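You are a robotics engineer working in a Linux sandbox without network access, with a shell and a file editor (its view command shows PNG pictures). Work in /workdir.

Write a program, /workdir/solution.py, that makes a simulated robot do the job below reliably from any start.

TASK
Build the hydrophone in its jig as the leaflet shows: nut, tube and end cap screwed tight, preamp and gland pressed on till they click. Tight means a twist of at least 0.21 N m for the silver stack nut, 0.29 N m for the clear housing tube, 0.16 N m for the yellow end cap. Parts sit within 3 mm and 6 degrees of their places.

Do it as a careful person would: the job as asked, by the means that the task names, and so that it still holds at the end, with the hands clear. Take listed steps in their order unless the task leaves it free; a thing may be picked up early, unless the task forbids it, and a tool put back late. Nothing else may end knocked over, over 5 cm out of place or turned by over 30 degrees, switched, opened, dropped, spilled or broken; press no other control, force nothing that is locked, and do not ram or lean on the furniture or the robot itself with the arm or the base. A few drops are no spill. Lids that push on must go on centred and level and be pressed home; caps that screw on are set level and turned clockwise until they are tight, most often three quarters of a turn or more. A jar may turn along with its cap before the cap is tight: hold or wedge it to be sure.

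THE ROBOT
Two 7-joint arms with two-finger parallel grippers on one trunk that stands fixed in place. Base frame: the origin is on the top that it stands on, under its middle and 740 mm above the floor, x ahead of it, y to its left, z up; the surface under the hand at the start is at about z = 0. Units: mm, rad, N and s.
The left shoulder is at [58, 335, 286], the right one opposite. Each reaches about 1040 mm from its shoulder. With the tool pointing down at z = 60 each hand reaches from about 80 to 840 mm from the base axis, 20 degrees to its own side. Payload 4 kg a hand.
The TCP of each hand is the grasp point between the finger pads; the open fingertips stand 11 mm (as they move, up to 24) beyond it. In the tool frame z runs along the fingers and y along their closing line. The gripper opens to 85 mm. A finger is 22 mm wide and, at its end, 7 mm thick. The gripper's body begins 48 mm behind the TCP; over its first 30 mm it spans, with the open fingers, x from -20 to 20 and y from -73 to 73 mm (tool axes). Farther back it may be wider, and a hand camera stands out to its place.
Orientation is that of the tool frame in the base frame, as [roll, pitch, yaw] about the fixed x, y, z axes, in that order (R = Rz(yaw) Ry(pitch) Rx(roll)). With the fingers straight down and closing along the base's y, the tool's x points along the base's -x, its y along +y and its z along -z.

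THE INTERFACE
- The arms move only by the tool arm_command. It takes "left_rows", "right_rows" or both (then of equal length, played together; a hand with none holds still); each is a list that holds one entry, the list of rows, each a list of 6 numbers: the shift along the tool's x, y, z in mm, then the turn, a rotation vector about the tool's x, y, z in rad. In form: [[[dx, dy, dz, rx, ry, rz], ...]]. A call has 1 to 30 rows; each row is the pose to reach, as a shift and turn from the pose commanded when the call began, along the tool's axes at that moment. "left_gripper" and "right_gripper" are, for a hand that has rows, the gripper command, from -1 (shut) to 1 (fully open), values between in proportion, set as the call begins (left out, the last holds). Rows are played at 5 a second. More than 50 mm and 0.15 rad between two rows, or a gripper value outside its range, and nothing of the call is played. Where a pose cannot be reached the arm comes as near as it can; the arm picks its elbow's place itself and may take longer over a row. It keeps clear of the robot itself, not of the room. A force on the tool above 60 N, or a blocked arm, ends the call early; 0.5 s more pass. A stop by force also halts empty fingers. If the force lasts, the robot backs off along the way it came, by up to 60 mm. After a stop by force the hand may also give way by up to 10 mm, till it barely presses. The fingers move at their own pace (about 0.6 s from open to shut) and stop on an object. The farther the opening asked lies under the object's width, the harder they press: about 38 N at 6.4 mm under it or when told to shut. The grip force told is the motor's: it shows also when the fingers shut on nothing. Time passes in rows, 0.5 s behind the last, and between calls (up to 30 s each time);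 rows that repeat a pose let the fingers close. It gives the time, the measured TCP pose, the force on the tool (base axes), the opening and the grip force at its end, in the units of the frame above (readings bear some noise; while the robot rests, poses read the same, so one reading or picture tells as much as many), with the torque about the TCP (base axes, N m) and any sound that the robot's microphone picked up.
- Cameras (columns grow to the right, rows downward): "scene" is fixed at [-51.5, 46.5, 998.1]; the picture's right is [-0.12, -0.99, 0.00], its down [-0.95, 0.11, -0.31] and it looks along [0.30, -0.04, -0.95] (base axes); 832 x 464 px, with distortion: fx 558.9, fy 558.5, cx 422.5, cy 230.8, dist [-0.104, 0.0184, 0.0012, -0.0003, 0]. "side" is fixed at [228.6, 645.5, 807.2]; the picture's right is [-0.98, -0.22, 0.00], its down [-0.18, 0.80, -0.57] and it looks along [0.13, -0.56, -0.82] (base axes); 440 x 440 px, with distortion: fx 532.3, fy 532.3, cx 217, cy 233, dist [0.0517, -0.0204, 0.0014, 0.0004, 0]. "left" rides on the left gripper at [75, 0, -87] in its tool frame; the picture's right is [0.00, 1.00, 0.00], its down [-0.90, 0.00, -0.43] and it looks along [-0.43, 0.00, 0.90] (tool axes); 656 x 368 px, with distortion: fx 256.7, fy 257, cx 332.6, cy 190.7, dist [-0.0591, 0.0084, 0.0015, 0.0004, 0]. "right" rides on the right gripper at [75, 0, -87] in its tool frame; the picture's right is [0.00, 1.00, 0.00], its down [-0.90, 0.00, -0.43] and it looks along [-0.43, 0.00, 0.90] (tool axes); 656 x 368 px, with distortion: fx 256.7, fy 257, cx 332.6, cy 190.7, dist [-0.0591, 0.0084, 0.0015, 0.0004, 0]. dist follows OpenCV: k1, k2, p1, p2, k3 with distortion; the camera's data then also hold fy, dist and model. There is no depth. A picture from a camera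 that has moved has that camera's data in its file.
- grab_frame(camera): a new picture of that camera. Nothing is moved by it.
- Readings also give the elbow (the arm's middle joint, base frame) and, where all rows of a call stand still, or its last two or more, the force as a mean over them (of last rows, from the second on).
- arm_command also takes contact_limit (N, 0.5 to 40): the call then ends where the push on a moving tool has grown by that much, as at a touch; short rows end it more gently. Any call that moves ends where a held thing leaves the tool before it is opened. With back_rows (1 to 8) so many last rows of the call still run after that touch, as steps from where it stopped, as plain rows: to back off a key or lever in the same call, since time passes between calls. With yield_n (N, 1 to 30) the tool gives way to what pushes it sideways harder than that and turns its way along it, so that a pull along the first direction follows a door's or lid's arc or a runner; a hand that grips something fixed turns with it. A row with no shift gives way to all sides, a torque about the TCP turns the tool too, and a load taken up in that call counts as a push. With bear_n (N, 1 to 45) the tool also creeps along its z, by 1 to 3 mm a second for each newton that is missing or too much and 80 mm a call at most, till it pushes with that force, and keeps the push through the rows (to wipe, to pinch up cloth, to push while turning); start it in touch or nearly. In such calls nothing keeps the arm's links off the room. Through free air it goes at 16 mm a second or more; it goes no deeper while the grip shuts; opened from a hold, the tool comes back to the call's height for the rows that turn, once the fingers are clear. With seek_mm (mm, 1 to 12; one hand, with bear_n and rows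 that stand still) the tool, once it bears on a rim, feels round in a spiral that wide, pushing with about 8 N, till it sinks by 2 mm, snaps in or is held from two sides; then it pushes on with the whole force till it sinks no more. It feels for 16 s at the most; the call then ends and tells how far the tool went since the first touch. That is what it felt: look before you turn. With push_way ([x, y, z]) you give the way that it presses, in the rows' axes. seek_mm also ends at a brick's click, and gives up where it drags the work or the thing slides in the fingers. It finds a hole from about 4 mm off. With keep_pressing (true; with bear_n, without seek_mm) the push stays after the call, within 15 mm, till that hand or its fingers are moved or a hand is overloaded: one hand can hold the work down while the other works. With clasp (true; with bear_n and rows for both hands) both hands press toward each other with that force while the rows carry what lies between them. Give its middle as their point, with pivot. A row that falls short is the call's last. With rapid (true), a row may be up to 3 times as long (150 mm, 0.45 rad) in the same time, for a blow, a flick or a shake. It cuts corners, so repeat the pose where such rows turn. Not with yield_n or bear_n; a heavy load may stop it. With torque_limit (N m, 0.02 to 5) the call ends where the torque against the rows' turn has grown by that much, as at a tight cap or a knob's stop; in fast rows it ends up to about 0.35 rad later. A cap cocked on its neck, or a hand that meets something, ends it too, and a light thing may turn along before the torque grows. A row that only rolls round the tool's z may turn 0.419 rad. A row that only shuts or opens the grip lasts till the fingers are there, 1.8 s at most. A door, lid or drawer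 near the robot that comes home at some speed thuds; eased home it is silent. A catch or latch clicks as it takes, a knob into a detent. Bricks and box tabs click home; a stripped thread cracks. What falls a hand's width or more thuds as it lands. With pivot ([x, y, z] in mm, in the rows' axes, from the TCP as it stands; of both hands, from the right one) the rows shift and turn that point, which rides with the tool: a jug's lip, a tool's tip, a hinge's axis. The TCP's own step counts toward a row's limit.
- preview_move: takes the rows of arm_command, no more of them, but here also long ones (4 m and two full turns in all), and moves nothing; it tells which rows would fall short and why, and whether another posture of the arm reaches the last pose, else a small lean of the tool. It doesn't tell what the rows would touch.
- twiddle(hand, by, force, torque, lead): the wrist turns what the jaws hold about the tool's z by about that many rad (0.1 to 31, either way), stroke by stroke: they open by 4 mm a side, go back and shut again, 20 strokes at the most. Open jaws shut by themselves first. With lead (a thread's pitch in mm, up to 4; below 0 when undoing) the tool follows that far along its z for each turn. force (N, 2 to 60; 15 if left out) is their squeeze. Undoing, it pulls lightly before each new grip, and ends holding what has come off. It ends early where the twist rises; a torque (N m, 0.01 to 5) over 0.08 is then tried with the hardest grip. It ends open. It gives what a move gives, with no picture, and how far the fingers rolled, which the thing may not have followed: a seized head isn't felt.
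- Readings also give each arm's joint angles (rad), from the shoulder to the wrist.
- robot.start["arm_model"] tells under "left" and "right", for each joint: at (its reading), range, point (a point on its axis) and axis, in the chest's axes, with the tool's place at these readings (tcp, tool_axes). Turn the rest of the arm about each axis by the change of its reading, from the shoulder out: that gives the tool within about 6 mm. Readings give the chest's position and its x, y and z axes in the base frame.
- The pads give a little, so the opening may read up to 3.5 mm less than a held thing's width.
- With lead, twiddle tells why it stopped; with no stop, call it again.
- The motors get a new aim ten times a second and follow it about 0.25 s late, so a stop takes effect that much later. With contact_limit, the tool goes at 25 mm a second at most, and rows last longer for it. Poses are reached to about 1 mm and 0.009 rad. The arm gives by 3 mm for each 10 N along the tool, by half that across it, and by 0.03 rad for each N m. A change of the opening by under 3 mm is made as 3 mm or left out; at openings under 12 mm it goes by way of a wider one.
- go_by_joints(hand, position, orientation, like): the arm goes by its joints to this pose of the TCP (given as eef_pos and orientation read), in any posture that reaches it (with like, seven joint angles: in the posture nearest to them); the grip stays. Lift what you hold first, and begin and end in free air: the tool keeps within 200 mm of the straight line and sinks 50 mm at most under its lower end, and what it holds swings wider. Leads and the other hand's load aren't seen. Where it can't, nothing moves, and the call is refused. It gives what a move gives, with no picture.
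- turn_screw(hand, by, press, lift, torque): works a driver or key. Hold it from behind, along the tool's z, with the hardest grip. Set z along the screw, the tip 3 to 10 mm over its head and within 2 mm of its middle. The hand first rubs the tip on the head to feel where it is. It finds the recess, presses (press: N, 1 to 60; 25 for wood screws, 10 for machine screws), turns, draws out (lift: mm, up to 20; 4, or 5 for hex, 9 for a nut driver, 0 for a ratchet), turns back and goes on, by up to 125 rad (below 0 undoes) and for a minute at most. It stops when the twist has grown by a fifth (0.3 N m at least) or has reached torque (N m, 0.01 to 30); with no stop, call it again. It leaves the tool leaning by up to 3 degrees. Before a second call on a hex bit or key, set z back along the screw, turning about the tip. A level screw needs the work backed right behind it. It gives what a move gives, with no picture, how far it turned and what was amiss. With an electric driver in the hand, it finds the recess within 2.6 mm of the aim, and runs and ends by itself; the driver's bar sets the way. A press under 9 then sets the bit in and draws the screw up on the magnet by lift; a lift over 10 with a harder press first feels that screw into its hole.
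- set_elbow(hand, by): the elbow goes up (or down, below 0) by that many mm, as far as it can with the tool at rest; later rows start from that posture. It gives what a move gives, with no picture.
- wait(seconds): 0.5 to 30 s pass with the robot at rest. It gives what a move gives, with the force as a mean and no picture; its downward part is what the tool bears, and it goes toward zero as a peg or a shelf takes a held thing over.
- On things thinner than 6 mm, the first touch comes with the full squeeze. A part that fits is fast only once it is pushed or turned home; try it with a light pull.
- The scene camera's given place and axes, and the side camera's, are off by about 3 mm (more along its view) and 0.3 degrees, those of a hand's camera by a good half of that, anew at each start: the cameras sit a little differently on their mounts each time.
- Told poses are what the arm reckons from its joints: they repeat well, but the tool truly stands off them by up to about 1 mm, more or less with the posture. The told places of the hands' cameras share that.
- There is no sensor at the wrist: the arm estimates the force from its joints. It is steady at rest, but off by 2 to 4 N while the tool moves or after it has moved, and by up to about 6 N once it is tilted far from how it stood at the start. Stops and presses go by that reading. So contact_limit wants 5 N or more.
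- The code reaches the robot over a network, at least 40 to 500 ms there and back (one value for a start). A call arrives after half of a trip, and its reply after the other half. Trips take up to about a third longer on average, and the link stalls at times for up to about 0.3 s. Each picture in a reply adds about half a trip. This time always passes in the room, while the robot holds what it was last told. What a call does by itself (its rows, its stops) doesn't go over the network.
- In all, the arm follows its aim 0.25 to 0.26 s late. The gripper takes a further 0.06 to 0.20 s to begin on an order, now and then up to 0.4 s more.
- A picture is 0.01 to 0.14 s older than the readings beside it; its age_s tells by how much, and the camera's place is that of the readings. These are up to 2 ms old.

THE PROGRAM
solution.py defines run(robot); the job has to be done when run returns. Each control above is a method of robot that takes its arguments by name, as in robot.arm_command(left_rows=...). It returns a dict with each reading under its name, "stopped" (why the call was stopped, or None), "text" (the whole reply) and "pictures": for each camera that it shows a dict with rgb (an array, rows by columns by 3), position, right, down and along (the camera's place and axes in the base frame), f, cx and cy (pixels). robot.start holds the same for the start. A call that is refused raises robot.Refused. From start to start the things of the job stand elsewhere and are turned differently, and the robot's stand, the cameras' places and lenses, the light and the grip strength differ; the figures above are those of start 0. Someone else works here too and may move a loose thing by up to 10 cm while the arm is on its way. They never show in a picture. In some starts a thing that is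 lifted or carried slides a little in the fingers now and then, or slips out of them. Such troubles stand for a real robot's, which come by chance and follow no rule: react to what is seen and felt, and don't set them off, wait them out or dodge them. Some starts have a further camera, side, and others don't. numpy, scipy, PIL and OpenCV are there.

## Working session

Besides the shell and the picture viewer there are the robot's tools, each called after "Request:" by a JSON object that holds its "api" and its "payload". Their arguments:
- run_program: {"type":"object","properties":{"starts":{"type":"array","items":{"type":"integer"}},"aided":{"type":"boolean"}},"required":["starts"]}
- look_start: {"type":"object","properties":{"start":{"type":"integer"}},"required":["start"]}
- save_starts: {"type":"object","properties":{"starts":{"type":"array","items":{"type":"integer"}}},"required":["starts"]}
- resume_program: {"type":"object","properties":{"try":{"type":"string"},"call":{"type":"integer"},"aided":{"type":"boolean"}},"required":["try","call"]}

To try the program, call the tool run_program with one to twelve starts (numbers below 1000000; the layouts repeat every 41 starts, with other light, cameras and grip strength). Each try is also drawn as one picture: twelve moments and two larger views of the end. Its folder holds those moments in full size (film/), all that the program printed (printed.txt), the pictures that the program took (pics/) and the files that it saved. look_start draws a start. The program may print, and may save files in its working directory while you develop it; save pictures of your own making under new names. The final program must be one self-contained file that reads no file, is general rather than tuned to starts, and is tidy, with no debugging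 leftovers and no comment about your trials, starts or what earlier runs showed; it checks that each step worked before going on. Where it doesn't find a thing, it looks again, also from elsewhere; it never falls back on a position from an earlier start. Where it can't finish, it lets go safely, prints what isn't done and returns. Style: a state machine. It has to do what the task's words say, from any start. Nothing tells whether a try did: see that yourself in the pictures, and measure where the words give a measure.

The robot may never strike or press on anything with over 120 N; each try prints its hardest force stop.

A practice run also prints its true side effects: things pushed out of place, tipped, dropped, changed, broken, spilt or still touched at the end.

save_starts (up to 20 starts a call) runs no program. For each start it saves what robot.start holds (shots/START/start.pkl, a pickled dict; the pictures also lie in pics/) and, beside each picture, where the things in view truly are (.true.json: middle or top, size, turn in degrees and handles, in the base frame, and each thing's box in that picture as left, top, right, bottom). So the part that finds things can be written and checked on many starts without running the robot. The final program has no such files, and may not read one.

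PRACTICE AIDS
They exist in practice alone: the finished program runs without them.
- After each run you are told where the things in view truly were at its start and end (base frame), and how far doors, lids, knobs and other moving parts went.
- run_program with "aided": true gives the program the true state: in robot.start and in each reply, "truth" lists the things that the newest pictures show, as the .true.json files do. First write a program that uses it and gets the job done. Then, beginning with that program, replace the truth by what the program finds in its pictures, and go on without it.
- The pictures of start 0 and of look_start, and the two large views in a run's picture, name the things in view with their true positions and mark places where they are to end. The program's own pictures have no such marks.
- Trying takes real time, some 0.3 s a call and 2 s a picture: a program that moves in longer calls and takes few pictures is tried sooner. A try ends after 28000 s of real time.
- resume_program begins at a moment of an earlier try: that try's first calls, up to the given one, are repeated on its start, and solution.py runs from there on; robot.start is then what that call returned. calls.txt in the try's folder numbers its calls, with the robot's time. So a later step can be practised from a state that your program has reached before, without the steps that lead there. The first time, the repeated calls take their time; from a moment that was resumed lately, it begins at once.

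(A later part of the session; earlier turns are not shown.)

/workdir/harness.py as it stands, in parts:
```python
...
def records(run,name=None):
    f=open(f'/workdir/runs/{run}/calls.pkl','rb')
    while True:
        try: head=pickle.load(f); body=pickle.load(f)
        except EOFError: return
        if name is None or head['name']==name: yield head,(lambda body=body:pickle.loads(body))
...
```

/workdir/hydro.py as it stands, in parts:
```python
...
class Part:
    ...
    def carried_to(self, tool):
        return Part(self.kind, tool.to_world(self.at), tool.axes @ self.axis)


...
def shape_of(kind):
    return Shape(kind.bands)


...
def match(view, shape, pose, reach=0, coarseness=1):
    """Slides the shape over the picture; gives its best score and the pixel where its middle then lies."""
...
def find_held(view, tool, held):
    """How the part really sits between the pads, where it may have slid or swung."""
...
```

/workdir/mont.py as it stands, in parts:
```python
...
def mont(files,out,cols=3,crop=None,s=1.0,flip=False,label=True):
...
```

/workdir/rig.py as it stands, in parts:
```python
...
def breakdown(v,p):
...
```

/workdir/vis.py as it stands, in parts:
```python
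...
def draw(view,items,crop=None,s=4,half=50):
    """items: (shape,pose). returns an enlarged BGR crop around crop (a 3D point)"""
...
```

```bash
cd /workdir && cat src/h_*.py src/i_*.py
```

```text
# ---------------------------------------------------------------- keeping track of the parts

SURE, FAINT = 0.45, 0.22      # scores of a match that leaves no doubt, and of one that is hardly a match


def showing(views, part):
    """The pictures that show the part's place, the nearest last."""
    shown = [view for view in views if view.shows(part.points()).mean() > 0.7]
    return sorted(shown, key=lambda view: view.scale(part.at) * -unit(part.at - view.camera.at)[2])


def follow(bench, views, part):
    """Fits a part anew in the two nearest pictures that show its place. Returns its score and the part."""
    views = showing(views, part)[-2:]
    if not views:
        return 0.0, part
    _, pixel = match(views[-1], shape_of(part.kind), part.pose, 7 * views[-1].scale(part.at), coarseness(views[-1], part))
    return refine(bench, views, seen_at(views[-1], part, pixel))


def overlap(one, other):
    return min(one.body.distance(other.at), other.body.distance(one.at)) < 3


def take_stock(bench, views, around, radius, wanted=None):
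    """Brings the loose parts within the radius round a place up to date; returns the score of each that is seen."""
    seen = [part for part in bench.loose if np.linalg.norm((part.at - around)[:2]) < radius and showing(views, part)]
    kept = [part for part in bench.loose if part not in seen]
    places = Counter(step.kind for step in STEPS[bench.done:]) - Counter(part.kind for part in kept)
    sightings = []
    for part in seen:
        score, fitted = follow(bench, views, part)
        if score > FAINT or part.kind is not wanted:
            sightings.append((score, fitted if score > FAINT else part))

    def best():
        chosen = {}
        for score, part in sorted(sightings, key=lambda sighting: -sighting[0]):
            if (sum(other.kind is part.kind for other in chosen) < places[part.kind]
                    and not any(overlap(part, other) for other in [*chosen, *kept])):
                chosen[part] = score
        return chosen

    for kind, view in product(places, views):
        sure = [part for part, score in best().items() if score > SURE and (part.kind is not wanted or view is not views[0])]
        if sum(part.kind is kind for part in sure) < places[kind]:
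            for score, part in spot(bench, view.without(part.points() for part in sure), kind, around, radius):
                score, part = follow(bench, views, part) if score > FAINT and len(views) > 1 else (score, part)
                is_bush = np.linalg.norm((part.at - bench.jig - BUSH)[:2]) < 8 and kind.radius < 25
                if score > FAINT + 0.08 * (kind is not wanted) and not is_bush:
                    sightings.append((score, part))
    scores = best()
    bench.loose = kept + list(scores)
    return scores


def find_again(view, part):
    """Where a part that was fitted before lies in a new picture; None if it is not there any more."""
    shape = shape_of(part.kind)
    _, pixel = match(view, shape, part.pose, 4 * view.scale(part.at), coarseness(view, part))
    spread = vec(3, 3, 0.1, 1e-3, 1e-3, 0.03)
    pose = fit([view], shape, seen_at(view, part, pixel).pose, spread, part.pose)
    found = Part(part.kind, pose.at, pose.axes[:, 2])
    same = np.linalg.norm(found.at - part.at) < 4 and angle_between(found.axis, part.axis) < rad(5)
    return found if same and match(view, shape, pose)[0] > FAINT else None


def find_held(view, tool, held):
    """How the part really sits between the pads, where it may have slid or swung."""
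    shape, pads, options = shape_of(held.kind), UP * (tip_reach(held.kind.width) - 6), []
    for swing in (0, 12, -12, 25, -25, 40, -40):
        swung = turn(vec(0, rad(swing), 0))
        guess = Part(held.kind, pads + swung @ (held.at - pads), swung @ held.axis).carried_to(tool)
        rough = coarseness(view, guess)
        _, pixel = match(view, shape, guess.pose, 8 * view.scale(guess.at), rough)
        start = Pose(view.camera.at + view.ray(pixel) * np.linalg.norm(guess.at - view.camera.at), guess.pose.axes)
        pose = fit([view], shape, start, vec(1, 0.4, 2, 0.01, 0.06, 0.01), guess.pose, tool.axes,
                   reaches=(2 * rough + 1, rough + 2, 3, 2, 2, 1.5))
        options.append((match(view, shape, pose)[0] - abs(swing) / 400, Part(held.kind, pose.at, pose.axes[:, 2])))
        if options[0][0] > SURE:
            break
    score, part = max(options, key=lambda option: option[0])
    return part.seen_from(tool) if score > FAINT else None


def find_rod(view, done, rod):
    """The axis of the work as this picture shows it, from where it was seen before."""
    return fit([view], work_shape(done), Pose(rod, np.eye(3)), np.r_[0.7, 0.7, 0.2, LEVEL]).at * vec(1, 1, 0)


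def find_on_work(view, done, rod):
    """The part of the present step as it sits on the work; None if it is not there."""
    step = STEPS[done]
    shape = Shape(step.kind.bands, screens=tuple(band.lifted(-step.home) for band in work_bands(done)))
    heights = np.arange(step.home - 2, max(step.rest + 8, ROD_TOP + step.kind.half + 2), 1.5)
    poses = [Pose(rod + UP * z, np.eye(3)) for z in heights]
    pose = max(poses, key=lambda p: match(view, shape, p, 2, 2)[0])
    pose = fit([view], shape, pose, vec(0.4, 0.4, 3, 0.03, 0.03, 1e-4), reaches=(4, 3, 2, 1.5))
    return Part(step.kind, pose.at, pose.axes[:, 2]) if match(view, shape, pose)[0] > FAINT else None


class Eyes:
    """The cameras, with what has been learnt of their mounts and colours."""

    def __init__(self, robot, arms, bench):
        self.robot, self.arms, self.bench = robot, arms, bench
        self.fixed = sorted(set(robot.start["pictures"]) - set(SIDES))
        self.mounts, self.whites = {}, {}

    def grab(self, camera):
        """A new picture, with the robot's own body marked as hiding things."""
        picture = self.robot.grab_frame(camera=camera)["pictures"][camera]
        told = Pose(vec(*picture["position"]), np.column_stack([picture[way] for way in ("right", "down", "along")]))
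        pose = corrected(told, self.mounts.get(camera, np.zeros(6)))
        if camera not in self.whites and self.bench.jig is not None:
            board = self.bench.jig + flat_grid(BOARD_FROM, BOARD_TO, 10, BOARD_TOP).reshape(-1, 3)
            self.whites[camera] = View(picture, pose, 1).balance(board)
        hulls = []
        for arm in self.arms.values():
            if arm.side == camera:
                hulls += [arm.pose.to_world(half) for half in jaw_points(arm.width)]
            else:
                hulls += [link.points(40) for link in arm.links()]
        return View(picture, pose, self.whites.get(camera, 1)).without(hulls)

    def of_bench(self, view):
        """The picture with the leaflet, the work and the robot's stands marked as hiding things."""
        sheet = block_points((0, -LEAFLET_WIDTH / 2 - 3, 0), (1, LEAFLET_WIDTH / 2 + 3, LEAFLET_HEIGHT + 10), 40)
        bodies = [body.points() for body in (*self.bench.work(), *STANDS)]
        return view.without([self.bench.leaflet.to_world(sheet)] + bodies)

    def find_bench(self):
        """Finds the board and the leaflet with the first camera that shows both; returns that camera."""
        for camera in self.fixed + list(SIDES):
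            self.bench.jig = find_board(self.grab(camera))
            if self.bench.jig is not None:
                self.bench.leaflet = find_leaflet(self.grab(camera), self.bench.jig)
                if self.bench.leaflet is not None:
                    return camera
        raise Trouble("the board with its leaflet is not to be seen")


# ---------------------------------------------------------------- both hands on the bench

PARKED = {side: Pose(vec(350, 420 * sign, 290), tool_axes(rad(-90 * sign))) for side, sign in SIDES.items()}
PARKED_JOINTS = [-0.28, 0.25, 0.0, 1.75, 0.0, 1.15, -1.29]


def loaded_hand(load):
    """Points round the hand and the part that it holds, if any, in the tool frame."""
    return hand_envelope() if load is None else np.vstack([hand_envelope(), load.points()])


class Hands:
    """Moves the two arms about the bench, one at a time, while the other waits at its side."""

    def __init__(self, robot, bench):
        readings = dict(robot.start)
        self.arms = {side: Arm(robot, side, readings) for side in SIDES}
        self.bench = bench

    def other(self, arm):
        return next(other for other in self.arms.values() if other is not arm)

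    def nearest(self, place):
        return self.arms["left" if place[1] > 0 else "right"]

    def tools(self):
        return {side: arm.aim for side, arm in self.arms.items()}

    def parked_links(self):
        """For each arm, the other one as it stands when it waits."""
        return {side: links(other, PARKED[other], posture(other, PARKED[other].at, PARKED[other].axes).elbow)
                for side, other in zip(SIDES, reversed(SIDES))}

    def unwind(self, arm):
        """Takes the arm to its waiting place by its joints, whatever posture it is in."""
        pose = PARKED[arm.side]
        arm.call("go_by_joints", hand=arm.side, position=pose.at.tolist(), like=PARKED_JOINTS,
                 orientation=Rotation.from_matrix(pose.axes).as_euler("xyz").tolist())
        arm.aim = arm.pose

    def park(self, arm):
        if np.linalg.norm(arm.aim.at - PARKED[arm.side].at) > 10 and not self.move(arm, PARKED[arm.side]):
            arm.run([arm.aim.moved(UP * max(PARKED[arm.side].at[2] - arm.aim.at[2], 1))])
            self.unwind(arm)

    def travel(self, arm, goal, load=None, opening=None):
        """Takes the hand to the goal after the other has made room; tells whether there was a way."""
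        self.park(self.other(arm))
        if self.move(arm, goal, load, opening):
            return True
        for yaw in (90, 180, 270):
            halfway = Pose(vec(370, 200 * SIDES[arm.side], 280), tool_axes(rad(yaw)))
            if any(self.routes(arm, halfway, goal, load)) and self.move(arm, halfway, load):
                return self.move(arm, goal, load, opening)
        return False

    def routes(self, arm, start, goal, load):
        obstacles = self.bench.travel_obstacles() + self.other(arm).links()
        return find_routes(arm.side, start, goal, loaded_hand(load), obstacles)

    def rise(self, arm, load=None, step=25.0):
        """Goes straight up till the hand and its load are over all that stands near."""
        points, obstacles = arm.aim.to_world(loaded_hand(load)), self.bench.tall_things()
        lift = max(TRAVEL_HEIGHT - points[:, 2].min(), 0)
        while clearance(points + UP * lift, obstacles) < 12:
            lift += 4
        if lift > 3:
            arm.run([arm.aim.moved(UP * lift)], step)

    def move(self, arm, goal, load=None, opening=None):
        for route in islice(self.routes(arm, arm.aim, goal, load), 3):
            if arm.can_follow(route):
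                arm.run(route, 40 if load is None else 32, opening)
                self.raise_elbow(arm)
                return True
        return False

    def raise_elbow(self, arm):
        sag = posture(arm.side, arm.aim.at, arm.aim.axes).elbow[2] - arm.read("elbow")[2]
        if sag > 45:
            arm.call("set_elbow", hand=arm.side, by=float(sag))
```

```bash
cd /workdir && cat src/j_*.py; cat rig.py vis.py devkit.py sub.py mont.py
```

```text
# ---------------------------------------------------------------- the job

TWIST_MARGIN = 1.65       # screwed parts are tightened to this many times their least twist
SEATED = 2.0              # a part within this distance of its height is home
MOST_TROUBLES = 12        # in one step of the build


class State(Enum):
    SURVEY = auto()       # find the board, check the cameras, find the parts
    CHOOSE = auto()       # choose the next part and the hand for it
    SEARCH = auto()       # look all over the bench for a part that is missing
    LOOK = auto()         # look at the part from close by
    PICK = auto()         # take it
    STAGE = auto()        # set it down again, to take it in a better way
    FIT = auto()          # put it on the work
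    SCREW = auto()        # turn it till it is tight
    PRESS = auto()        # press it till it clicks
    CHECK = auto()        # see that it sits in its place
    RECOVER = auto()      # get clear after a trouble
    LEAVE = auto()        # let go and take the hands away
    END = auto()


class Job:
    """The state machine: each state is a method that returns the next state."""

    def __init__(self, robot):
        self.bench = Bench(vec(*robot.start["pictures"]["scene"]["position"]))
        self.hands = Hands(robot, self.bench)
        self.eyes = Eyes(robot, self.hands.arms, self.bench)
        self.rods = {}                      # the work's axis as each hand sees it
        self.arm = self.hands.arms["left"]
        self.held = None                    # the part in that arm's hand, in the tool frame
        self.begin_step()

    def begin_step(self):
        self.part = None                    # the part of this step, where it was last known to be
        self.liked_axes = None              # how the hand will probably take it
        self.tilt = None                    # the tilt to set it down with, if it can't go on directly
        self.height = None                  # how high it sits on the work
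        self.fast = False                   # it has been screwed tight or pressed home
        self.viewpoints, self.tried, self.mistaken, self.troubles = [], [], [], 0

    def run(self):
        state = State.SURVEY
        while state is not State.END:
            try:
                state = getattr(self, state.name.lower())()
            except Trouble as trouble:
                print(f"{state.name}: {trouble}")
                self.troubles += 1
                giving_up = State.END if state is State.LEAVE else State.LEAVE
                state = State.RECOVER if self.troubles < MOST_TROUBLES and state is not State.LEAVE else giving_up
        left = [step.kind.name for step in STEPS[self.bench.done:]]
        print(f"Not done: {', '.join(left)}." if left else "The hydrophone is built.")

    def survey(self):
        bench, eyes = self.bench, self.eyes
        for arm in self.hands.arms.values():
            self.hands.unwind(arm)
        camera = eyes.find_bench()
        overview = eyes.grab(camera)
        for self.arm in self.hands.arms.values():
            side = self.arm.side
            views = [eyes.grab(side) for pose in survey_poses(bench, side) if self.hands.travel(self.arm, pose)]
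            eyes.mounts[side], rod = calibrate(views, bench.jig, 20)
            if not self.rods:
                bench.jig = rod
                if camera in eyes.fixed:
                    eyes.mounts[camera], _ = calibrate([overview], rod, 0.3)
                bench.leaflet = find_leaflet(overview, rod) or bench.leaflet
                bench.loose = bench.on_holders()
                take_stock(bench, [eyes.of_bench(overview)], rod, math.inf)
            take_stock(bench, [eyes.of_bench(view) for view in views[1:-1]], rod, math.inf)
            self.rods[side] = rod
        return State.CHOOSE

    def picks(self, part):
        """Ways to take the part; those like one that has been tried come last."""
        def tried(grasp):
            return any(np.linalg.norm(pose.at - grasp.pose.at) < 12
                       and np.linalg.norm(rotvec_of(pose.axes.T @ grasp.pose.axes)) < rad(25) for pose in self.tried)

        for again in (False, True)[:1 + bool(self.tried)]:
            for grasp, tilt in plan_picks(self.bench, part, self.hands.tools(), self.hands.parked_links()):
                if tried(grasp) == again:
                    yield grasp, tilt

    def choose(self):
        if self.bench.done == len(STEPS):
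            return State.LEAVE
        parts = [part for part in self.bench.loose if part.kind is self.bench.step.kind]
        if not parts:
            return State.SEARCH
        parts.sort(key=lambda part: np.linalg.norm(part.at - self.bench.jig))
        grasp, self.part = next(((grasp, part) for part in parts for grasp, _ in self.picks(part)), (None, parts[0]))
        self.arm = self.hands.arms[grasp.side] if grasp else self.hands.nearest(self.part.at)
        self.liked_axes = grasp.pose.axes if grasp else self.arm.aim.axes
        return State.LOOK

    def view(self, target, liked_axes, slant):
        """A picture of the target by the hand's camera, from a side that has not been tried."""
        for pose in islice(view_poses(self.bench, self.arm.side, target, liked_axes, slant, self.viewpoints[-3:]), 12):
            if self.hands.travel(self.arm, pose, opening=FULL_OPENING):
                self.viewpoints.append(pose.to_world(CAMERA_IN_TOOL))
                return self.eyes.grab(self.arm.side)
        raise Trouble(f"the {self.arm.side} hand finds no place to look from")

    def search(self):
        bench, kind = self.bench, self.bench.step.kind

        def shows_it(view):
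            view = self.eyes.of_bench(view).without(part.points() for part in self.mistaken)
            take_stock(bench, [view], bench.jig, math.inf, kind)
            return any(part.kind is kind for part in bench.loose)

        for arm in self.hands.arms.values():
            self.hands.park(arm)
        if any(shows_it(self.eyes.grab(camera)) for camera in self.eyes.fixed):
            return State.CHOOSE
        places = bench.jig + flat_grid((-200, -440), (201, 441), 200, 0).reshape(-1, 3)
        for place in sorted(places, key=lambda p: np.linalg.norm(p - (self.part.at if self.part else bench.jig))):
            self.arm = self.hands.nearest(place)
            with suppress(Trouble):
                if shows_it(self.view(place + UP * 100, self.arm.aim.axes, rad(10))):
                    return State.CHOOSE
        self.mistaken = []
        raise Trouble(f"the {kind.name} is nowhere to be seen")

    def look(self):
        kind, place = self.part.kind, self.part.at
        views = [self.eyes.of_bench(self.view(place, self.liked_axes, rad(22))) for _ in range(2)]
        scores = take_stock(self.bench, views, place, 135, kind)
        parts = [part for part in scores if part.kind is kind]
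        if not parts:
            self.bench.loose = [part for part in self.bench.loose if part is not self.part]
            self.mistaken.append(self.part)
            raise Trouble(f"the {kind.name} is not where it was seen")
        self.part = min(parts, key=lambda part: np.linalg.norm(part.at - place))
        return State.PICK if np.linalg.norm(self.part.at - place) < 40 else State.CHOOSE

    def pick(self):
        kind = self.part.kind
        for grasp, self.tilt in islice(self.picks(self.part), 12):
            self.arm = arm = self.hands.arms[grasp.side]
            if self.hands.travel(arm, grasp.hover) and arm.can_follow(spaced([arm.aim, grasp.pose], 20)):
                break
        else:
            raise Trouble(f"no hand gets at the {kind.name}")
        found = find_again(self.eyes.of_bench(self.eyes.grab(arm.side)), grasp.pinch.part)
        if found is None:
            raise Trouble(f"the {kind.name} has moved")
        self.tried.append(grasp.pose)
        shift = (found.at - grasp.pinch.part.at) * vec(1, 1, 0)
        goal = grasp.pose.moved(shift)
        arm.run([grasp.hover.moved(shift)], opening=grasp.pinch.opening)
        if arm.feel(goal, 5):
            if np.linalg.norm(arm.pose.at - goal.at) > 3:
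                raise Trouble(f"the hand met something on its way to the {kind.name}")
            arm.run([arm.aim.moved(UP * 0.7)])
        miss = arm.pose.to_local(goal.at) * vec(1, 0, 1)
        arm.grip(0)
        if not is_gripped(arm.width, grasp.pinch.width):
            arm.grip(grasp.pinch.opening)
            raise Trouble(f"the fingers did not get the {kind.name}")
        self.held, self.grip_width = replace(grasp.held, at=grasp.held.at + miss), arm.width
        self.bench.loose.remove(self.part)
        self.hands.rise(arm, self.held, 16)
        return State.FIT if self.tilt is None else State.STAGE

    def carry(self, poses):
        """Takes the held part to the first of the poses that there is a way to, and sees how it sits in the hand."""
        pose = next((pose for pose in islice(poses, 6) if self.hands.travel(self.arm, pose, self.held)), None)
        if pose is None:
            raise Trouble(f"there is no way on with the {self.held.kind.name}")
        return pose

    def see_held(self):
        """Looks how the part sits in the hand; returns the picture, with the part marked as hiding things."""
        view = self.eyes.grab(self.arm.side)
        held = find_held(view, self.arm.pose, self.held) if is_gripped(self.arm.width, self.grip_width) else None
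        if held is None:
            raise Trouble(f"the {self.held.kind.name} is not in the hand as it was taken")
        self.held = held
        return view.without([held.carried_to(self.arm.pose).points()])

    def let_go(self):
        self.part = self.held.carried_to(self.arm.pose)
        self.held = None
        self.arm.grip(self.grip_width + self.part.kind.opening - self.part.kind.width)

    def stage(self):
        bench, arm, kind = self.bench, self.arm, self.held.kind
        request = bench, self.part, arm.side, self.held, self.tilt
        poses = chain(useful_set_downs(*request, self.hands.tools()), set_down_poses(*request))
        pose = self.carry(raised(pose, loaded_hand(self.held), TRAVEL_HEIGHT) for pose in poses)
        planned = self.held.carried_to(pose)
        with suppress(Trouble):
            self.see_held()
        arm.run([holding(self.held, pose.axes, planned.at, planned.axis)])
        drop = self.held.carried_to(arm.aim).points()[:, 2].min() - bench.floor(planned.at)
        if not arm.feel(arm.aim.moved(-UP * (drop - 10)), 5):
            arm.feel(arm.aim.moved(-UP * 15), 2)
        if self.held.carried_to(arm.pose).points()[:, 2].min() - bench.floor(planned.at) > 6:
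            bench.loose.append(Part(kind, at_height(planned.at, kind.half), UP))
            raise Trouble(f"the {kind.name} met something on its way down")
        self.let_go()
        bench.loose.append(self.part)
        self.hands.rise(arm)
        return State.CHOOSE

    def fit(self):
        bench, arm, step = self.bench, self.arm, self.bench.step
        self.carry(fit_poses(bench, arm.side, self.held, arm.aim))
        for _ in range(3):
            view = self.see_held()
            slant = math.degrees(angle_between(self.held.axis, -UP))
            if min(abs(slant - allowed) for allowed in step.kind.slants) > 10:
                raise Trouble(f"the {step.kind.name} has swung in the fingers")
            rod = find_rod(view, bench.done, self.rods[arm.side])
            entry = holding(self.held, arm.aim.axes, rod + UP * entry_height(bench, step.kind), UP)
            correction = np.linalg.norm(entry.at - arm.aim.at)
            arm.run([entry])
            if correction < 4:
                break
        self.lower()
        if step.push:
            self.fast = clicks(arm.press(step.push, 2))
        self.height = self.held.carried_to(arm.pose).at[2]
        self.let_go()
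        bench.put_on = True
        if step.twist:
            return State.SCREW
        self.hands.rise(arm)
        return State.CHECK

    def lower(self):
        """Feels the held part down onto the work; where it catches on a rim, it feels round for the way on."""
        arm, step = self.arm, self.bench.step

        def height():
            return self.held.carried_to(arm.pose).at[2]

        lowest = step.rest - 4
        if step.kind.slants == (0,):
            lowest = max(lowest, height() - arm.pose.at[2] + ROD_TOP - PALM + 4)
        for _ in range(4):
            if not arm.feel(arm.aim.moved(UP * (lowest - height())), 2) or height() < step.rest + 3:
                return
            if step.kind.wall:
                break
            arm.press(7, 1, seek_mm=3)
            if height() < max(lowest, step.rest) + 3:
                return
        raise Trouble(f"the {step.kind.name} does not go on")

    def over_work(self, height):
        """The hand upright on the work's axis at that height, turned as it is but away from the wrist's stops."""
        roll = self.arm.read("joint angles")[6]
        yaw = yaw_and_tilt(self.arm.aim.axes)[0] + SIDES[self.arm.side] * (roll - np.clip(roll, -2, 2))
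        return Pose(self.rods[self.arm.side] + UP * height, tool_axes(yaw))

    def come_over_work(self, opening):
        """Brings the upright hand over the work, unless it is there."""
        arm = self.arm
        if np.linalg.norm((arm.aim.at - self.bench.jig)[:2]) > 10 or arm.aim.axes[2, 2] > -0.95:
            poses = upright_poses(arm.side, self.bench.jig + UP * (self.bench.work_top() + 45), arm.aim)
            if not any(self.hands.travel(arm, pose, opening=opening) for pose in poses[:6]):
                raise Trouble("the hand finds no way to the work")

    def screw(self):
        arm, step, kind = self.arm, self.bench.step, self.bench.step.kind
        self.come_over_work(kind.opening)
        to_go = (self.height - step.home + 4) / step.pitch * 2 * math.pi
        while not self.fast:
            if to_go < 0:
                raise Trouble(f"the {kind.name} does not get tight")
            arm.run([self.over_work(self.height + kind.hold[0] + tip_reach(kind.width))], 10, kind.opening)
            self.hands.raise_elbow(arm)
            reply = arm.call("twiddle", hand=arm.side, by=8, force=15, lead=step.pitch, torque=TWIST_MARGIN * step.twist)
            arm.aim = arm.pose
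            rolled = reply["fingers rolled"]
            to_go -= max(rolled, 1)
            self.height = max(self.height - rolled * step.pitch / (2 * math.pi), step.home)
            self.fast = "torque asked for" in (reply["stopped"] or "") and rolled < 1.5
        arm.run([self.over_work(arm.aim.at[2])], 10, kind.opening)
        self.hands.rise(arm)
        return State.CHECK

    def press(self):
        """Presses the part home with the tips of the shut fingers."""
        arm, step = self.arm, self.bench.step
        self.come_over_work(0)
        top = self.height + step.kind.half + tip_reach(0)
        arm.run([self.over_work(top + 12)], 10, 0)
        if not arm.feel(arm.aim.moved(-UP * 18), 2):
            raise Trouble(f"the {step.kind.name} is not felt on the work")
        arm.press(1.4 * step.push, 3)
        self.fast = True
        self.hands.rise(arm)
        return State.CHECK

    def check(self):
        bench, step = self.bench, self.bench.step
        views = (self.view(bench.jig + UP * step.home, self.arm.aim.axes, rad(42)) for _ in range(3))
        part = next(filter(None, (find_on_work(view, bench.done, self.rods[self.arm.side]) for view in views)), None)
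        if part is None:
            bench.put_on = self.fast = False
            raise Trouble(f"the {step.kind.name} is not on the work")
        self.height = part.at[2]
        home = abs(self.height - step.home) < SEATED and part.tilt < rad(5)
        if home and (self.fast or not (step.twist or step.push)):
            bench.done, bench.put_on = bench.done + 1, False
            self.begin_step()
            return State.CHOOSE
        self.fast = False
        self.troubles += 1
        if self.troubles < MOST_TROUBLES and (step.twist or step.push):
            return State.SCREW if step.twist else State.PRESS
        raise Trouble(f"the {step.kind.name} sits {self.height - step.home:.1f} mm high")

    def recover(self):
        arm = self.arm
        arm.aim = arm.pose
        if len(self.rods) < len(SIDES):
            self.rods = {}
            return State.SURVEY
        if self.held:
            arm.grip(0)
            if not is_gripped(arm.width, self.grip_width):
                self.part, self.held = self.held.carried_to(arm.pose), None
                self.bench.put_on = np.linalg.norm((self.part.at - self.bench.jig)[:2]) < 30
        self.hands.rise(arm, self.held)
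        if self.held:
            upright = self.held.kind.stands and abs(self.held.carried_to(arm.pose).axis[2]) > 0.7
            self.tilt = UPRIGHT if upright else LYING
            return State.STAGE
        return State.CHECK if self.bench.put_on else State.CHOOSE

    def leave(self):
        if self.held:
            with suppress(Trouble):
                self.recover()
                self.stage()
        if self.bench.leaflet is not None:
            self.hands.rise(self.arm, self.held)
            for arm in (self.arm, self.hands.other(self.arm)):
                self.hands.park(arm)
        return State.END


def run(robot):
    Job(robot).run()
from vis import *
import time,types
class FakeArm(Arm):
    def __init__(s,side,rd): s.side,s.readings=side,rd
def rig(run):
    d=shots(run); S=d['shots']; rd={}; cur=[None]
    robot=types.SimpleNamespace(start={'pictures':{'scene':0}},grab_frame=lambda camera:{'pictures':{camera:cur[0]['pic']}})
    b=Bench(vec(*S[0]['pic']['position'])); E=Eyes(robot,{s:FakeArm(s,rd) for s in SIDES},b)
    def grab(s): cur[0]=s; rd.update(s['rd']); return E.grab(s['cam'])
    grab(S[0]); E.find_bench(); b.jig=MOUNTS[run,'left'][1]
    for side in SIDES: E.mounts[side]=MOUNTS[run,side][0]
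    ov=grab(S[0]); E.mounts['scene'],_=calibrate([ov],b.jig,.3); b.leaflet=find_leaflet(ov,b.jig)
    grab(S[4]); grab([s for s in S if s['tag']=='cal1'][-1])
    return d,b,E,grab
def shade(v):
    return np.ascontiguousarray((np.clip(v.rgb,0,255)*(0.4+0.6*v.clear[...,None])).astype(np.uint8)[:,:,::-1])
def breakdown(v,p):
    sh=shape_of(p.kind); _,px,n=v.outline(sh,p.pose); c=v.sample(v.clear,px)
    g=v.grain(1); gg=g[np.clip(px[:,1].round().astype(int),0,g.shape[0]-1),np.clip(px[:,0].round().astype(int),0,g.shape[1]-1)]
    out=f'edge {(gg*(n@[1,-1j])**2*c).real.sum()/max(c.sum(),1):.2f} clear {c.mean():.2f}'
    pts,paints=sh.faces(p.pose.to_local(v.camera.at))
    for a in set(paints):
        q=v.project(p.pose.to_world(pts[paints==a])); L=v.paint(a)
        out+=f' {a} {v.sample(L,q).mean():.2f} (h{np.median(v.sample(v.layers["hue"],q)):.0f} d{np.median(v.sample(v.layers["depth"],q)):.2f} l{np.median(v.sample(v.layers["light"],q)):.0f})'
    return out
def crop(v,p,size=220):
    h=int(shape_of(p.kind).size*v.scale(p.at)*0.7)+6
    return cv2.resize(draw(v,[(shape_of(p.kind),p.pose)],p.at,s=max(2,round(size/2/h)),half=h),(size,size))
from devkit import *; from shotlib import *; from mont import mont
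def camera_of(p): return Pose(vec(*p['position']),np.column_stack([p['right'],p['down'],p['along']]))
def draw(view,items,crop=None,s=4,half=50):
    """items: (shape,pose). returns an enlarged BGR crop around crop (a 3D point)"""
    im=np.clip(view.rgb,0,255).astype(np.uint8)[:,:,::-1]
    if crop is None: x0=y0=0; im=cv2.resize(im,None,fx=s,fy=s,interpolation=cv2.INTER_CUBIC)
    else:
        x0,y0=np.round(view.project(crop)).astype(int)-half
        im=cv2.resize(cv2.getRectSubPix(np.ascontiguousarray(im),(2*half+1,2*half+1),(float(x0+half),float(y0+half))),None,fx=s,fy=s,interpolation=cv2.INTER_CUBIC)
    for sh,po in items:
        for q in view.outline(sh,po)[1]:
            if np.abs(q).max()<3000: cv2.circle(im,tuple(np.round(((q-(x0,y0)+.5)*s-.5)*4).astype(int)),4 if s>2 else 2,(255,0,255),-1,cv2.LINE_AA,2)
    return im
def tool_of(s): return Pose(vec(*s['rd'][s['cam']+'_eef_pos']),Rotation.from_euler('xyz',s['rd'][s['cam']+'_orientation']).as_matrix())
def view_of(s,mount=np.zeros(6),white=np.ones(3)):
    v=View(s['pic'],corrected(camera_of(s['pic']),mount),white)
    if s['cam'] in SIDES:
        T=tool_of(s); f=finger_points(round(s['rd'][s['cam']+'_width']))
        v=v.without(T.to_world(f[f[:,1]*side>0]) for side in (1,-1))
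    return v
import os
MOUNTS=pickle.load(open('/workdir/mounts.pkl','rb')) if os.path.exists('/workdir/mounts.pkl') else {}
def cview(run,s): return view_of(s,MOUNTS[run,s['cam']][0] if s['cam'] in SIDES else np.zeros(6))
def rect(v,c,u,w,hu,hw,res):
    A,B=np.meshgrid(np.arange(-hu,hu,res),np.arange(hw,-hw,-res)); P=c+A[...,None]*u+B[...,None]*w
    return np.ascontiguousarray(np.clip(255*(v.sample(v.rgb,v.project(P))/255)**0.7,0,255).astype(np.uint8)[:,:,::-1])
def whites(d):
    J=d['J']; out={}
    g=np.stack(np.meshgrid(np.arange(-130,155,10.),np.arange(-290,290,10.),[9.]),-1).reshape(-1,3)+J
    for s in d['shots']:
        if s['tag'] in('scene','cal1','cal2'):
            v=view_of(s); c=v.sample(v.rgb,v.project(g[v.shows(g)])); c=np.median(c[c[:,1]>c[:,0]*1.15],0)
            out[s['cam']]=BOARD_COLOUR/c*c[1]/BOARD_COLOUR[1]
    return out
def all_views(run):
    d=shots(run); W=whites(d)
    for s in d['shots']: s['view']=view_of(s,MOUNTS[run,s['cam']][0] if s['cam'] in SIDES else np.zeros(6),W[s['cam']])
    return d
KN={k.name:k for k in KINDS.values()}
def bench_of(d):
    T=sum([s['truth'] for s in d['shots']],[]); return Bench(vec(0,0,900),d['J'],true_leaflet(T,d['J']),[])
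def hide_leaflet(v,b):
    g=np.stack(np.meshgrid([0],np.linspace(-212,212,9),np.linspace(-2,299,9)),-1).reshape(-1,3); v.hide(b.leaflet.to_world(g))
from hydro import *
import lay,pickle
KINDS={'seal':SEAL,'sleeve':SLEEVE,'piezo':PIEZO,'contact':COPPER,'weight':WEIGHT,'nut':NUT,'can':PREAMP,'tube':TUBE,'cap':CAP,'gland':GLAND}
def kind_of(t):
    w=t['name'].split(); return KINDS.get(w[1] if w[-1]=='ring' else w[-1])
def true_part(t,J=None):
    k=kind_of(t); c=vec(*t['centre']); tilt=rad(t['tilt'])
    if t['tilt']<3: return Part(k,c,UP.copy())
    az=heading(rad(t['yaw']-90))
    if t['tilt']<45 and J is not None:
        d=c-J-vec(12,0,0); e=np.abs(d[:2])-vec(150,300); i=int(np.argmax(e)); az=np.eye(3)[i]*np.sign(d[i])
    return Part(k,c,az*math.sin(tilt)+UP*math.cos(tilt))
def true_bench(i):
    T=lay.truth(i); s=[t for t in T if 'seal' in t['name']][0]['centre']; J=vec(s[0]-90,s[1]-120,0)
    st=pickle.load(open(f'/workdir/shots/{i}/start.pkl','rb'))
    b=Bench(st['pictures']['scene']['position'],J,true_leaflet(T,J),[true_part(t,J) for t in T if kind_of(t)])
    return b
def true_leaflet(T,J):
    L=[t for t in T if 'leaflet' in t['name']]
    c,y=(at_height(L[0]['centre'],0),rad(L[0]['yaw']+90)) if L else (J+vec(280,0,0),0)
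    return Pose(c-heading(y)*96.5,turn(UP*y)@turn(vec(0,LEAFLET_SLOPE,0)))
def sub(path,old,new,count=1):
    path='/workdir/src/'+path; s=open(path).read(); assert old in s,(path,old[:60]); open(path,'w').write(s.replace(old,new,count))
def between(path,start,end,new):
    path='/workdir/src/'+path; s=open(path).read(); i=s.index(start); j=s.index(end,i) if end else len(s); open(path,'w').write(s[:i]+new+s[j:])
import cv2,numpy as np,sys
def mont(files,out,cols=3,crop=None,s=1.0,flip=False,label=True):
    ims=[]
    for f in files:
        im=cv2.imread(f) if isinstance(f,str) else f
        if crop: im=im[crop[1]:crop[3],crop[0]:crop[2]]
        if flip: im=im[::-1,::-1]
        im=np.ascontiguousarray(cv2.resize(im,None,fx=s,fy=s,interpolation=cv2.INTER_CUBIC if s>1 else cv2.INTER_AREA))
        if label and isinstance(f,str): cv2.putText(im,f.split('/')[-1][:-4],(3,14),0,0.5,(255,0,255),1)
        ims.append(im)
    H=max(i.shape[0] for i in ims); W=max(i.shape[1] for i in ims)
    ims=[cv2.copyMakeBorder(i,0,H-i.shape[0],0,W-i.shape[1],0) for i in ims]
    while len(ims)%cols: ims.append(np.zeros_like(ims[0]))
    cv2.imwrite(out,np.vstack([np.hstack(ims[i:i+cols]) for i in range(0,len(ims),cols)]))
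```

```bash
cd /workdir && export OMP_NUM_THREADS=1 && ls runs | tail -5 && cat > t/held.py <<'E'
from harness import *; from rig import *
import sys
runs=os.environ.get('RUNS','026_start42 026_start43 026_start44').split()
ims=[]
for run in runs:
    for head,load in list(records(run,'find_held'))[:int(os.environ.get('N',4))]:
        v,tool,held=load()
        r=find_held(v,tool,held)
        p=(r or held).carried_to(tool)
        print(run,head['n'],held.kind.name,None if r is None else (r.at-held.at).round(1),f'{match(v,shape_of(p.kind),p.pose)[0]:.2f}',breakdown(v,p))
        im=draw(v,[(shape_of(p.kind),p.pose)],p.at,s=2,half=110); ims.append(im)
mont(ims[:12],'v/held.png',4)
E
python - < t/held.py
```

```text
025_start53
025_start54
026_start42
026_start43
026_start44
026_start42 67 seal ring None 0.18 edge 0.25 clear 0.66 red 0.80 (h-9 d1.10 l70)
026_start43 72 seal ring [-0.8 -0.  -1.7] 0.29 edge 0.40 clear 0.65 red 0.87 (h-6 d1.10 l98)
026_start43 101 sleeve [-0.3  0.  -0.2] 0.28 edge 0.37 clear 0.63 blue 0.90 (h129 d0.49 l39)
026_start43 126 piezo ring [-0.5  0.   0.4] 0.32 edge 0.34 clear 0.81 cream 0.96 (h-84 d0.13 l133)
026_start43 156 contact ring [-0.6  0.3 -0.4] 0.52 edge 0.56 clear 0.78 copper 0.94 (h-41 d0.62 l149)
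026_start44 68 seal ring None 0.12 edge 0.19 clear 0.67 red 0.76 (h-13 d1.12 l71)
```

View /workdir/v/held.png

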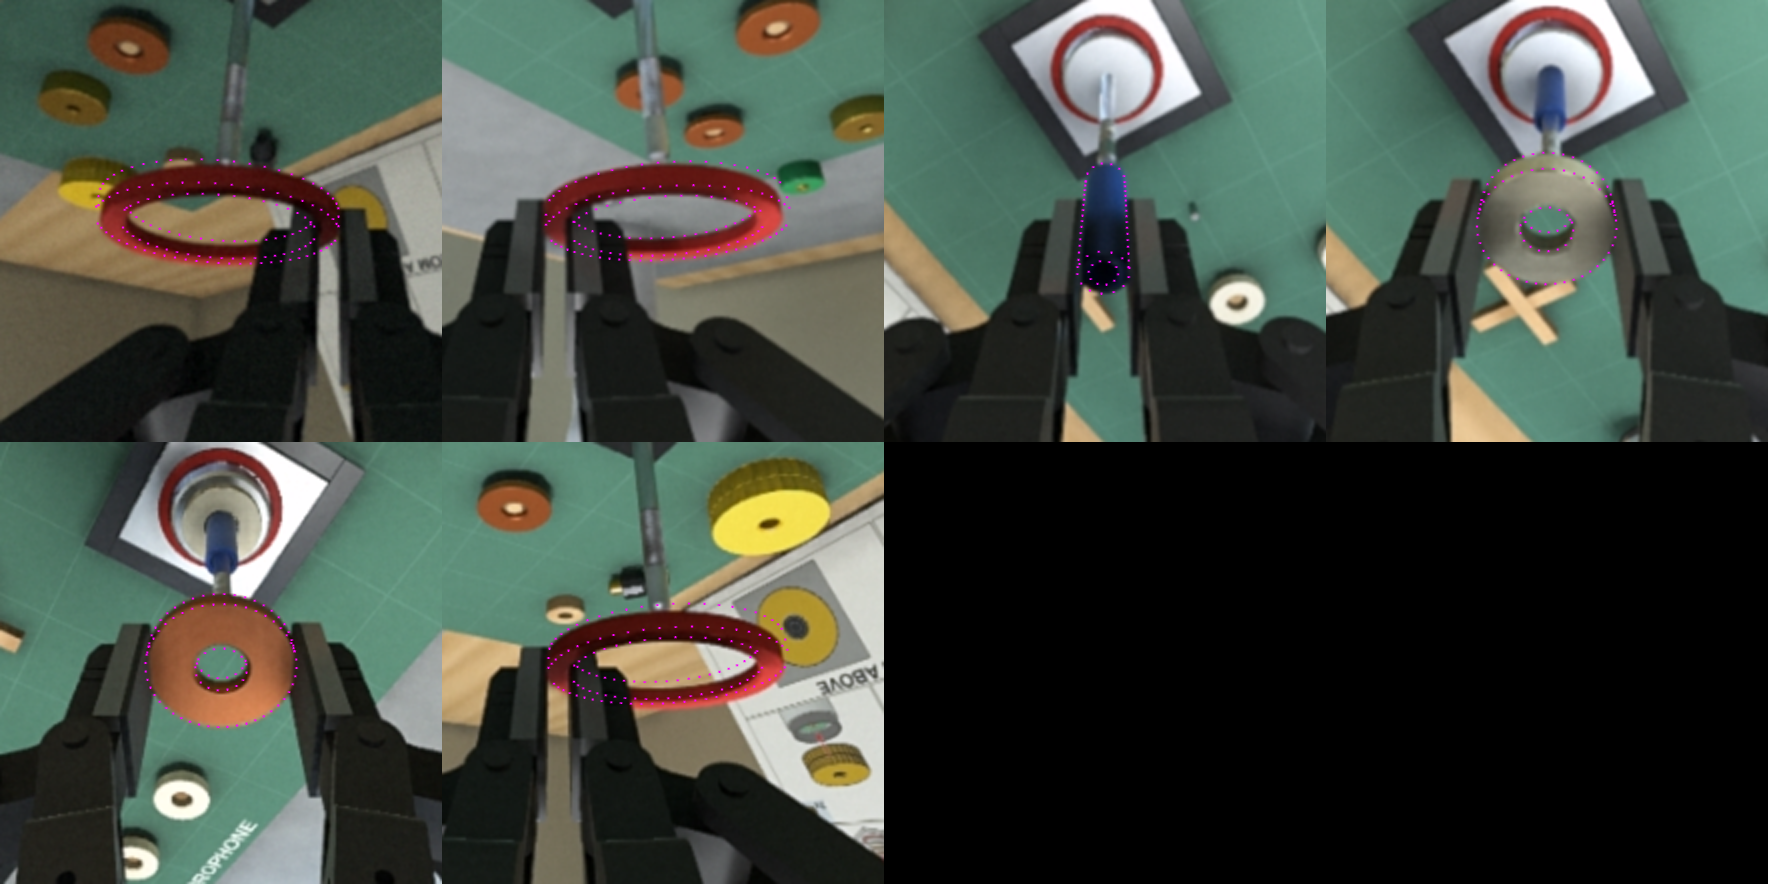

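```bash
cd /workdir && free -m; cat /sys/fs/cgroup/memory.max 2>/dev/null; nproc; cat runs/026_start43/printed.txt | tail -3; cat runs/026_start43/log.txt | cut -c1-260 | head -90
```

```text
               total        used        free      shared  buff/cache   available
Mem:            3984         340        3544          13         322        3644
Swap:              0           0           0
2
CHECK: the seal ring sits -2.6 mm high
Not done: piezo ring, contact ring, piezo ring, contact ring, piezo ring, tail weight, stack nut, preamp, housing tube, end cap, cable gland.
sim 284 real 175 cpu 42 MB 331
[0 0] SURVEY 0 l cpu 1
[15 37]       set_elbow {'by': 46.49248573111288} p [352.0, 8.0, 174.9] F [-0.1, -0.2, 1.0] Mz -0.05 w 85.3 q7 -0.972 | 
[22 46]       set_elbow {'by': 67.67044336375011} p [352.0, 8.2, 175.1] F [-0.6, 0.1, 1.0] Mz -0.05 w 85.3 q7 2.138 | 
[26 50]     take_stock conta 0.75; conta 0.69; conta 0.69; piezo 0.67; stack 0.66; end c 0.66; piezo 0.65; tail  0.63; piezo 0.58; piezo 0.51; seal  0.48; pream 0.35; housi 0.34; sleev 0.31
[26 50]     take_stock end c 0.76; tail  0.64; seal  0.64; conta 0.56; conta 0.55; piezo 0.51; pream 0.50; sleev 0.49; piezo 0.49; piezo 0.49; piezo 0.48; conta 0.47; housi 0.29
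[27 50]       preview: left hand would fall short: row 13 (row 13: joint 6, 7 at its end (1 is at the shoulder); short by 4.0 mm and 0.489 rad; another posture of the arm re
[28 50]       preview: left hand would fall short: row 13 (row 13: joint 6, 7 at its end (1 is at the shoulder); short by 2.0 mm and 0.506 rad; another posture of the arm re
[29 50]       preview: left hand would fall short: row 16 (row 16: joint 6, 7 at its end (1 is at the shoulder); short by 2.0 mm and 0.506 rad; another posture of the arm re
[43 91]       set_elbow {'by': 95.65487396969297} p [354.4, 10.8, 174.4] F [-0.3, 0.4, -0.2] Mz -0.04 w 85.3 q7 0.545 | 
[50 98]     take_stock end c 0.74; tail  0.67; seal  0.64; sleev 0.58; conta 0.56; conta 0.55; pream 0.53; piezo 0.52; piezo 0.49; piezo 0.49; piezo 0.48; conta 0.44; cable 0.34; housi 0.30
[50 98] CHOOSE 0 r cpu 30
[50 98] LOOK 0 l cpu 30
[51 98]       preview: right hand would fall short: row 13 (row 13: joint 6, 7 at its end (1 is at the shoulder); short by 2.0 mm and 0.506 rad; another posture of the arm r
[52 98]       preview: right hand would fall short: row 13 (row 13: joint 6, 7 at its end (1 is at the shoulder); short by 2.0 mm and 0.506 rad; another posture of the arm r
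[53 98]       preview: right hand would fall short: row 16 (row 16: joint 6, 7 at its end (1 is at the shoulder); short by 2.0 mm and 0.506 rad; another posture of the arm r
[61 125]     take_stock seal ring [444.2 131.1  19.5] ax [0. 0. 1.] true [445.0, 130.0, 20.0] tilt 0 err [-0.8  1.1 -0.5] 0.69; piezo 0.51
[61 125] PICK 0 l cpu 31
[65 128]     find_again shift [ 0.2  0.  -0. ] true [445.0, 130.0, 20.0] tilt 0 err [-0.5  1.1 -0.5] sc 0.57
[69 138] FIT 0 l cpu 32
[72 140]     find_held change [-0.8 -0.  -1.7] 0.3deg true [353.0, 10.0, 139.0] tilt 2 err [1.6 1.3 0.1] sc 0.29
[72 140]     find_rod [354.9  11.3  -0. ] change [ 0.2  0.2 -0. ]
[75 153]       arm_command {} p [340.4, 33.9, 59.6] F [-0.5, 2.2, 2.2] Mz 0.06 w 6.5 q7 -1.121 | left joints allow a turn about the tool's z of: [5.411, -2.618] stopped in row 22 (left hand): the force on the tool changed by as much as was asked; the commanded
[77 156] CHECK 0 l cpu 33
[80 159]     find_on_work seal ring [354.7  10.9  19.9] ax [ 0. -0.  1.] true [355.0, 10.0, 22.0] tilt 0 err [-0.3  0.9 -2.1] sc 0.21
[80 159] TROUBLE the seal ring sits -2.6 mm high
[80 159] RECOVER 0 l cpu 33
[80 159] CHECK 0 l cpu 33
[83 165]       set_elbow {'by': 53.360774837350164} p [378.3, -79.7, 133.8] F [-0.2, 2.0, 2.0] Mz -0.13 w 85.3 q7 0.168 | 
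[84 165]     find_on_work seal ring [355.1  11.1  20.7] ax [-0. -0.  1.] true [355.0, 10.0, 22.0] tilt 0 err [ 0.1  1.1 -1.3] sc 0.26
[84 165] CHOOSE 1 l cpu 33
[84 165] LOOK 1 l cpu 33
[90 172]     take_stock sleeve [317.4 339.   22.1] ax [0. 0. 1.] true [319.0, 339.0, 23.0] tilt 0 err [-1.6  0.  -0.9] 0.67; piezo 0.52
[90 172] PICK 1 l cpu 34
[94 174]     find_again shift [ 0.1 -0.2 -0. ] true [319.0, 339.0, 23.0] tilt 0 err [-1.4 -0.2 -0.9] sc 0.60
[98 182] FIT 1 l cpu 35
[101 186]     find_held change [-0.3  0.  -0.2] 0.6deg true [355.0, 11.0, 157.0] tilt 0 err [0.4 0.1 0. ] sc 0.28
[101 186]     find_rod [354.5  10.5  -0. ] change [-0.2 -0.5 -0. ]
[104 199]       arm_command {} p [354.8, 10.2, 86.0] F [-0.4, 0.9, 0.9] Mz 0.04 w 11.9 q7 0.885 | left joints allow a turn about the tool's z of: [2.793, -5.411] stopped in row 24 (left hand): the force on the tool changed by as much as was asked; the commande
[106 202] CHECK 1 l cpu 35
[109 204]     find_on_work sleeve [355.2  10.8  56.2] ax [-0.01 -0.01  1.  ] true [355.0, 10.0, 57.0] tilt 0 err [ 0.2  0.8 -0.8] sc 0.42
[109 204] CHOOSE 2 l cpu 35
[109 204] LOOK 2 l cpu 35
[115 209]     take_stock piezo 0.56; piezo 0.51; piezo 0.48; piezo ring [359.1 180.6  20.8] ax [0. 0. 1.] true [360.0, 180.0, 21.0] tilt 0 err [-0.9  0.6 -0.2] 0.42
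[115 209] PICK 2 l cpu 38
[119 212]     find_again shift [ 0.2  0.1 -0. ] true [360.0, 180.0, 21.0] tilt 0 err [-0.7  0.7 -0.2] sc 0.67
[123 221] FIT 2 l cpu 38
[126 223]     find_held change [-0.5  0.   0.4] 0.9deg true [355.0, 10.0, 139.0] tilt 1 err [ 0.6  0.5 -0.5] sc 0.32
[126 223]     find_rod [354.8  10.8  -0. ] change [ 0.1 -0.3 -0. ]
[131 237] CHECK 2 l cpu 38
[134 238]     find_on_work piezo ring [354.9  10.9  37.4] ax [-0.   -0.01  1.  ] true [355.0, 10.0, 38.0] tilt 0 err [-0.1  0.9 -0.6] sc 0.37
[134 238] CHOOSE 3 l cpu 39
[134 238] LOOK 3 r cpu 39
[135 238]       preview: left hand would fall short: row 16, 17, 18 (row 16: joint 6, 7 at its end (1 is at the shoulder); short by 5.0 mm and 0.681 rad; another posture of th
[136 238]       preview: left hand would fall short: row 16, 17, 18 (row 16: joint 6, 7 at its end (1 is at the shoulder); short by 5.0 mm and 0.838 rad; another posture of th
[137 238]       preview: left hand would fall short: row 18, 19, 20 (row 18: joint 6, 7 at its end (1 is at the shoulder); short by 5.0 mm and 0.733 rad; another posture of th
[145 254]     take_stock end c 0.73; conta 0.63; conta 0.44; contact ring [359.5 -95.4  19.4] ax [0. 0. 1.] true [360.0, -95.0, 20.0] tilt 0 err [-0.5 -0.4 -0.6] 0.40
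[145 254] PICK 3 r cpu 41
[149 257]     find_again shift [ 0.2  0.1 -0. ] true [360.0, -95.0, 20.0] tilt 0 err [-0.3 -0.2 -0.6] sc 0.69
[153 265] FIT 3 r cpu 41
[156 267]     find_held change [-0.6  0.3 -0.4] 1.0deg true [355.0, 12.0, 137.0] tilt 1 err [-1.  -0.3  0.4] sc 0.52
[156 267]     find_rod [354.9   9.3  -0. ] change [ 0.1 -0.3 -0. ]
[161 280] CHECK 3 r cpu 41
[164 284]     find_on_work contact ring [354.8  10.   45.6] ax [-0.01 -0.    1.  ] true [355.0, 11.0, 45.0] tilt 0 err [-0.2 -1.   0.6] sc 0.27
[164 284] CHOOSE 4 r cpu 42
```

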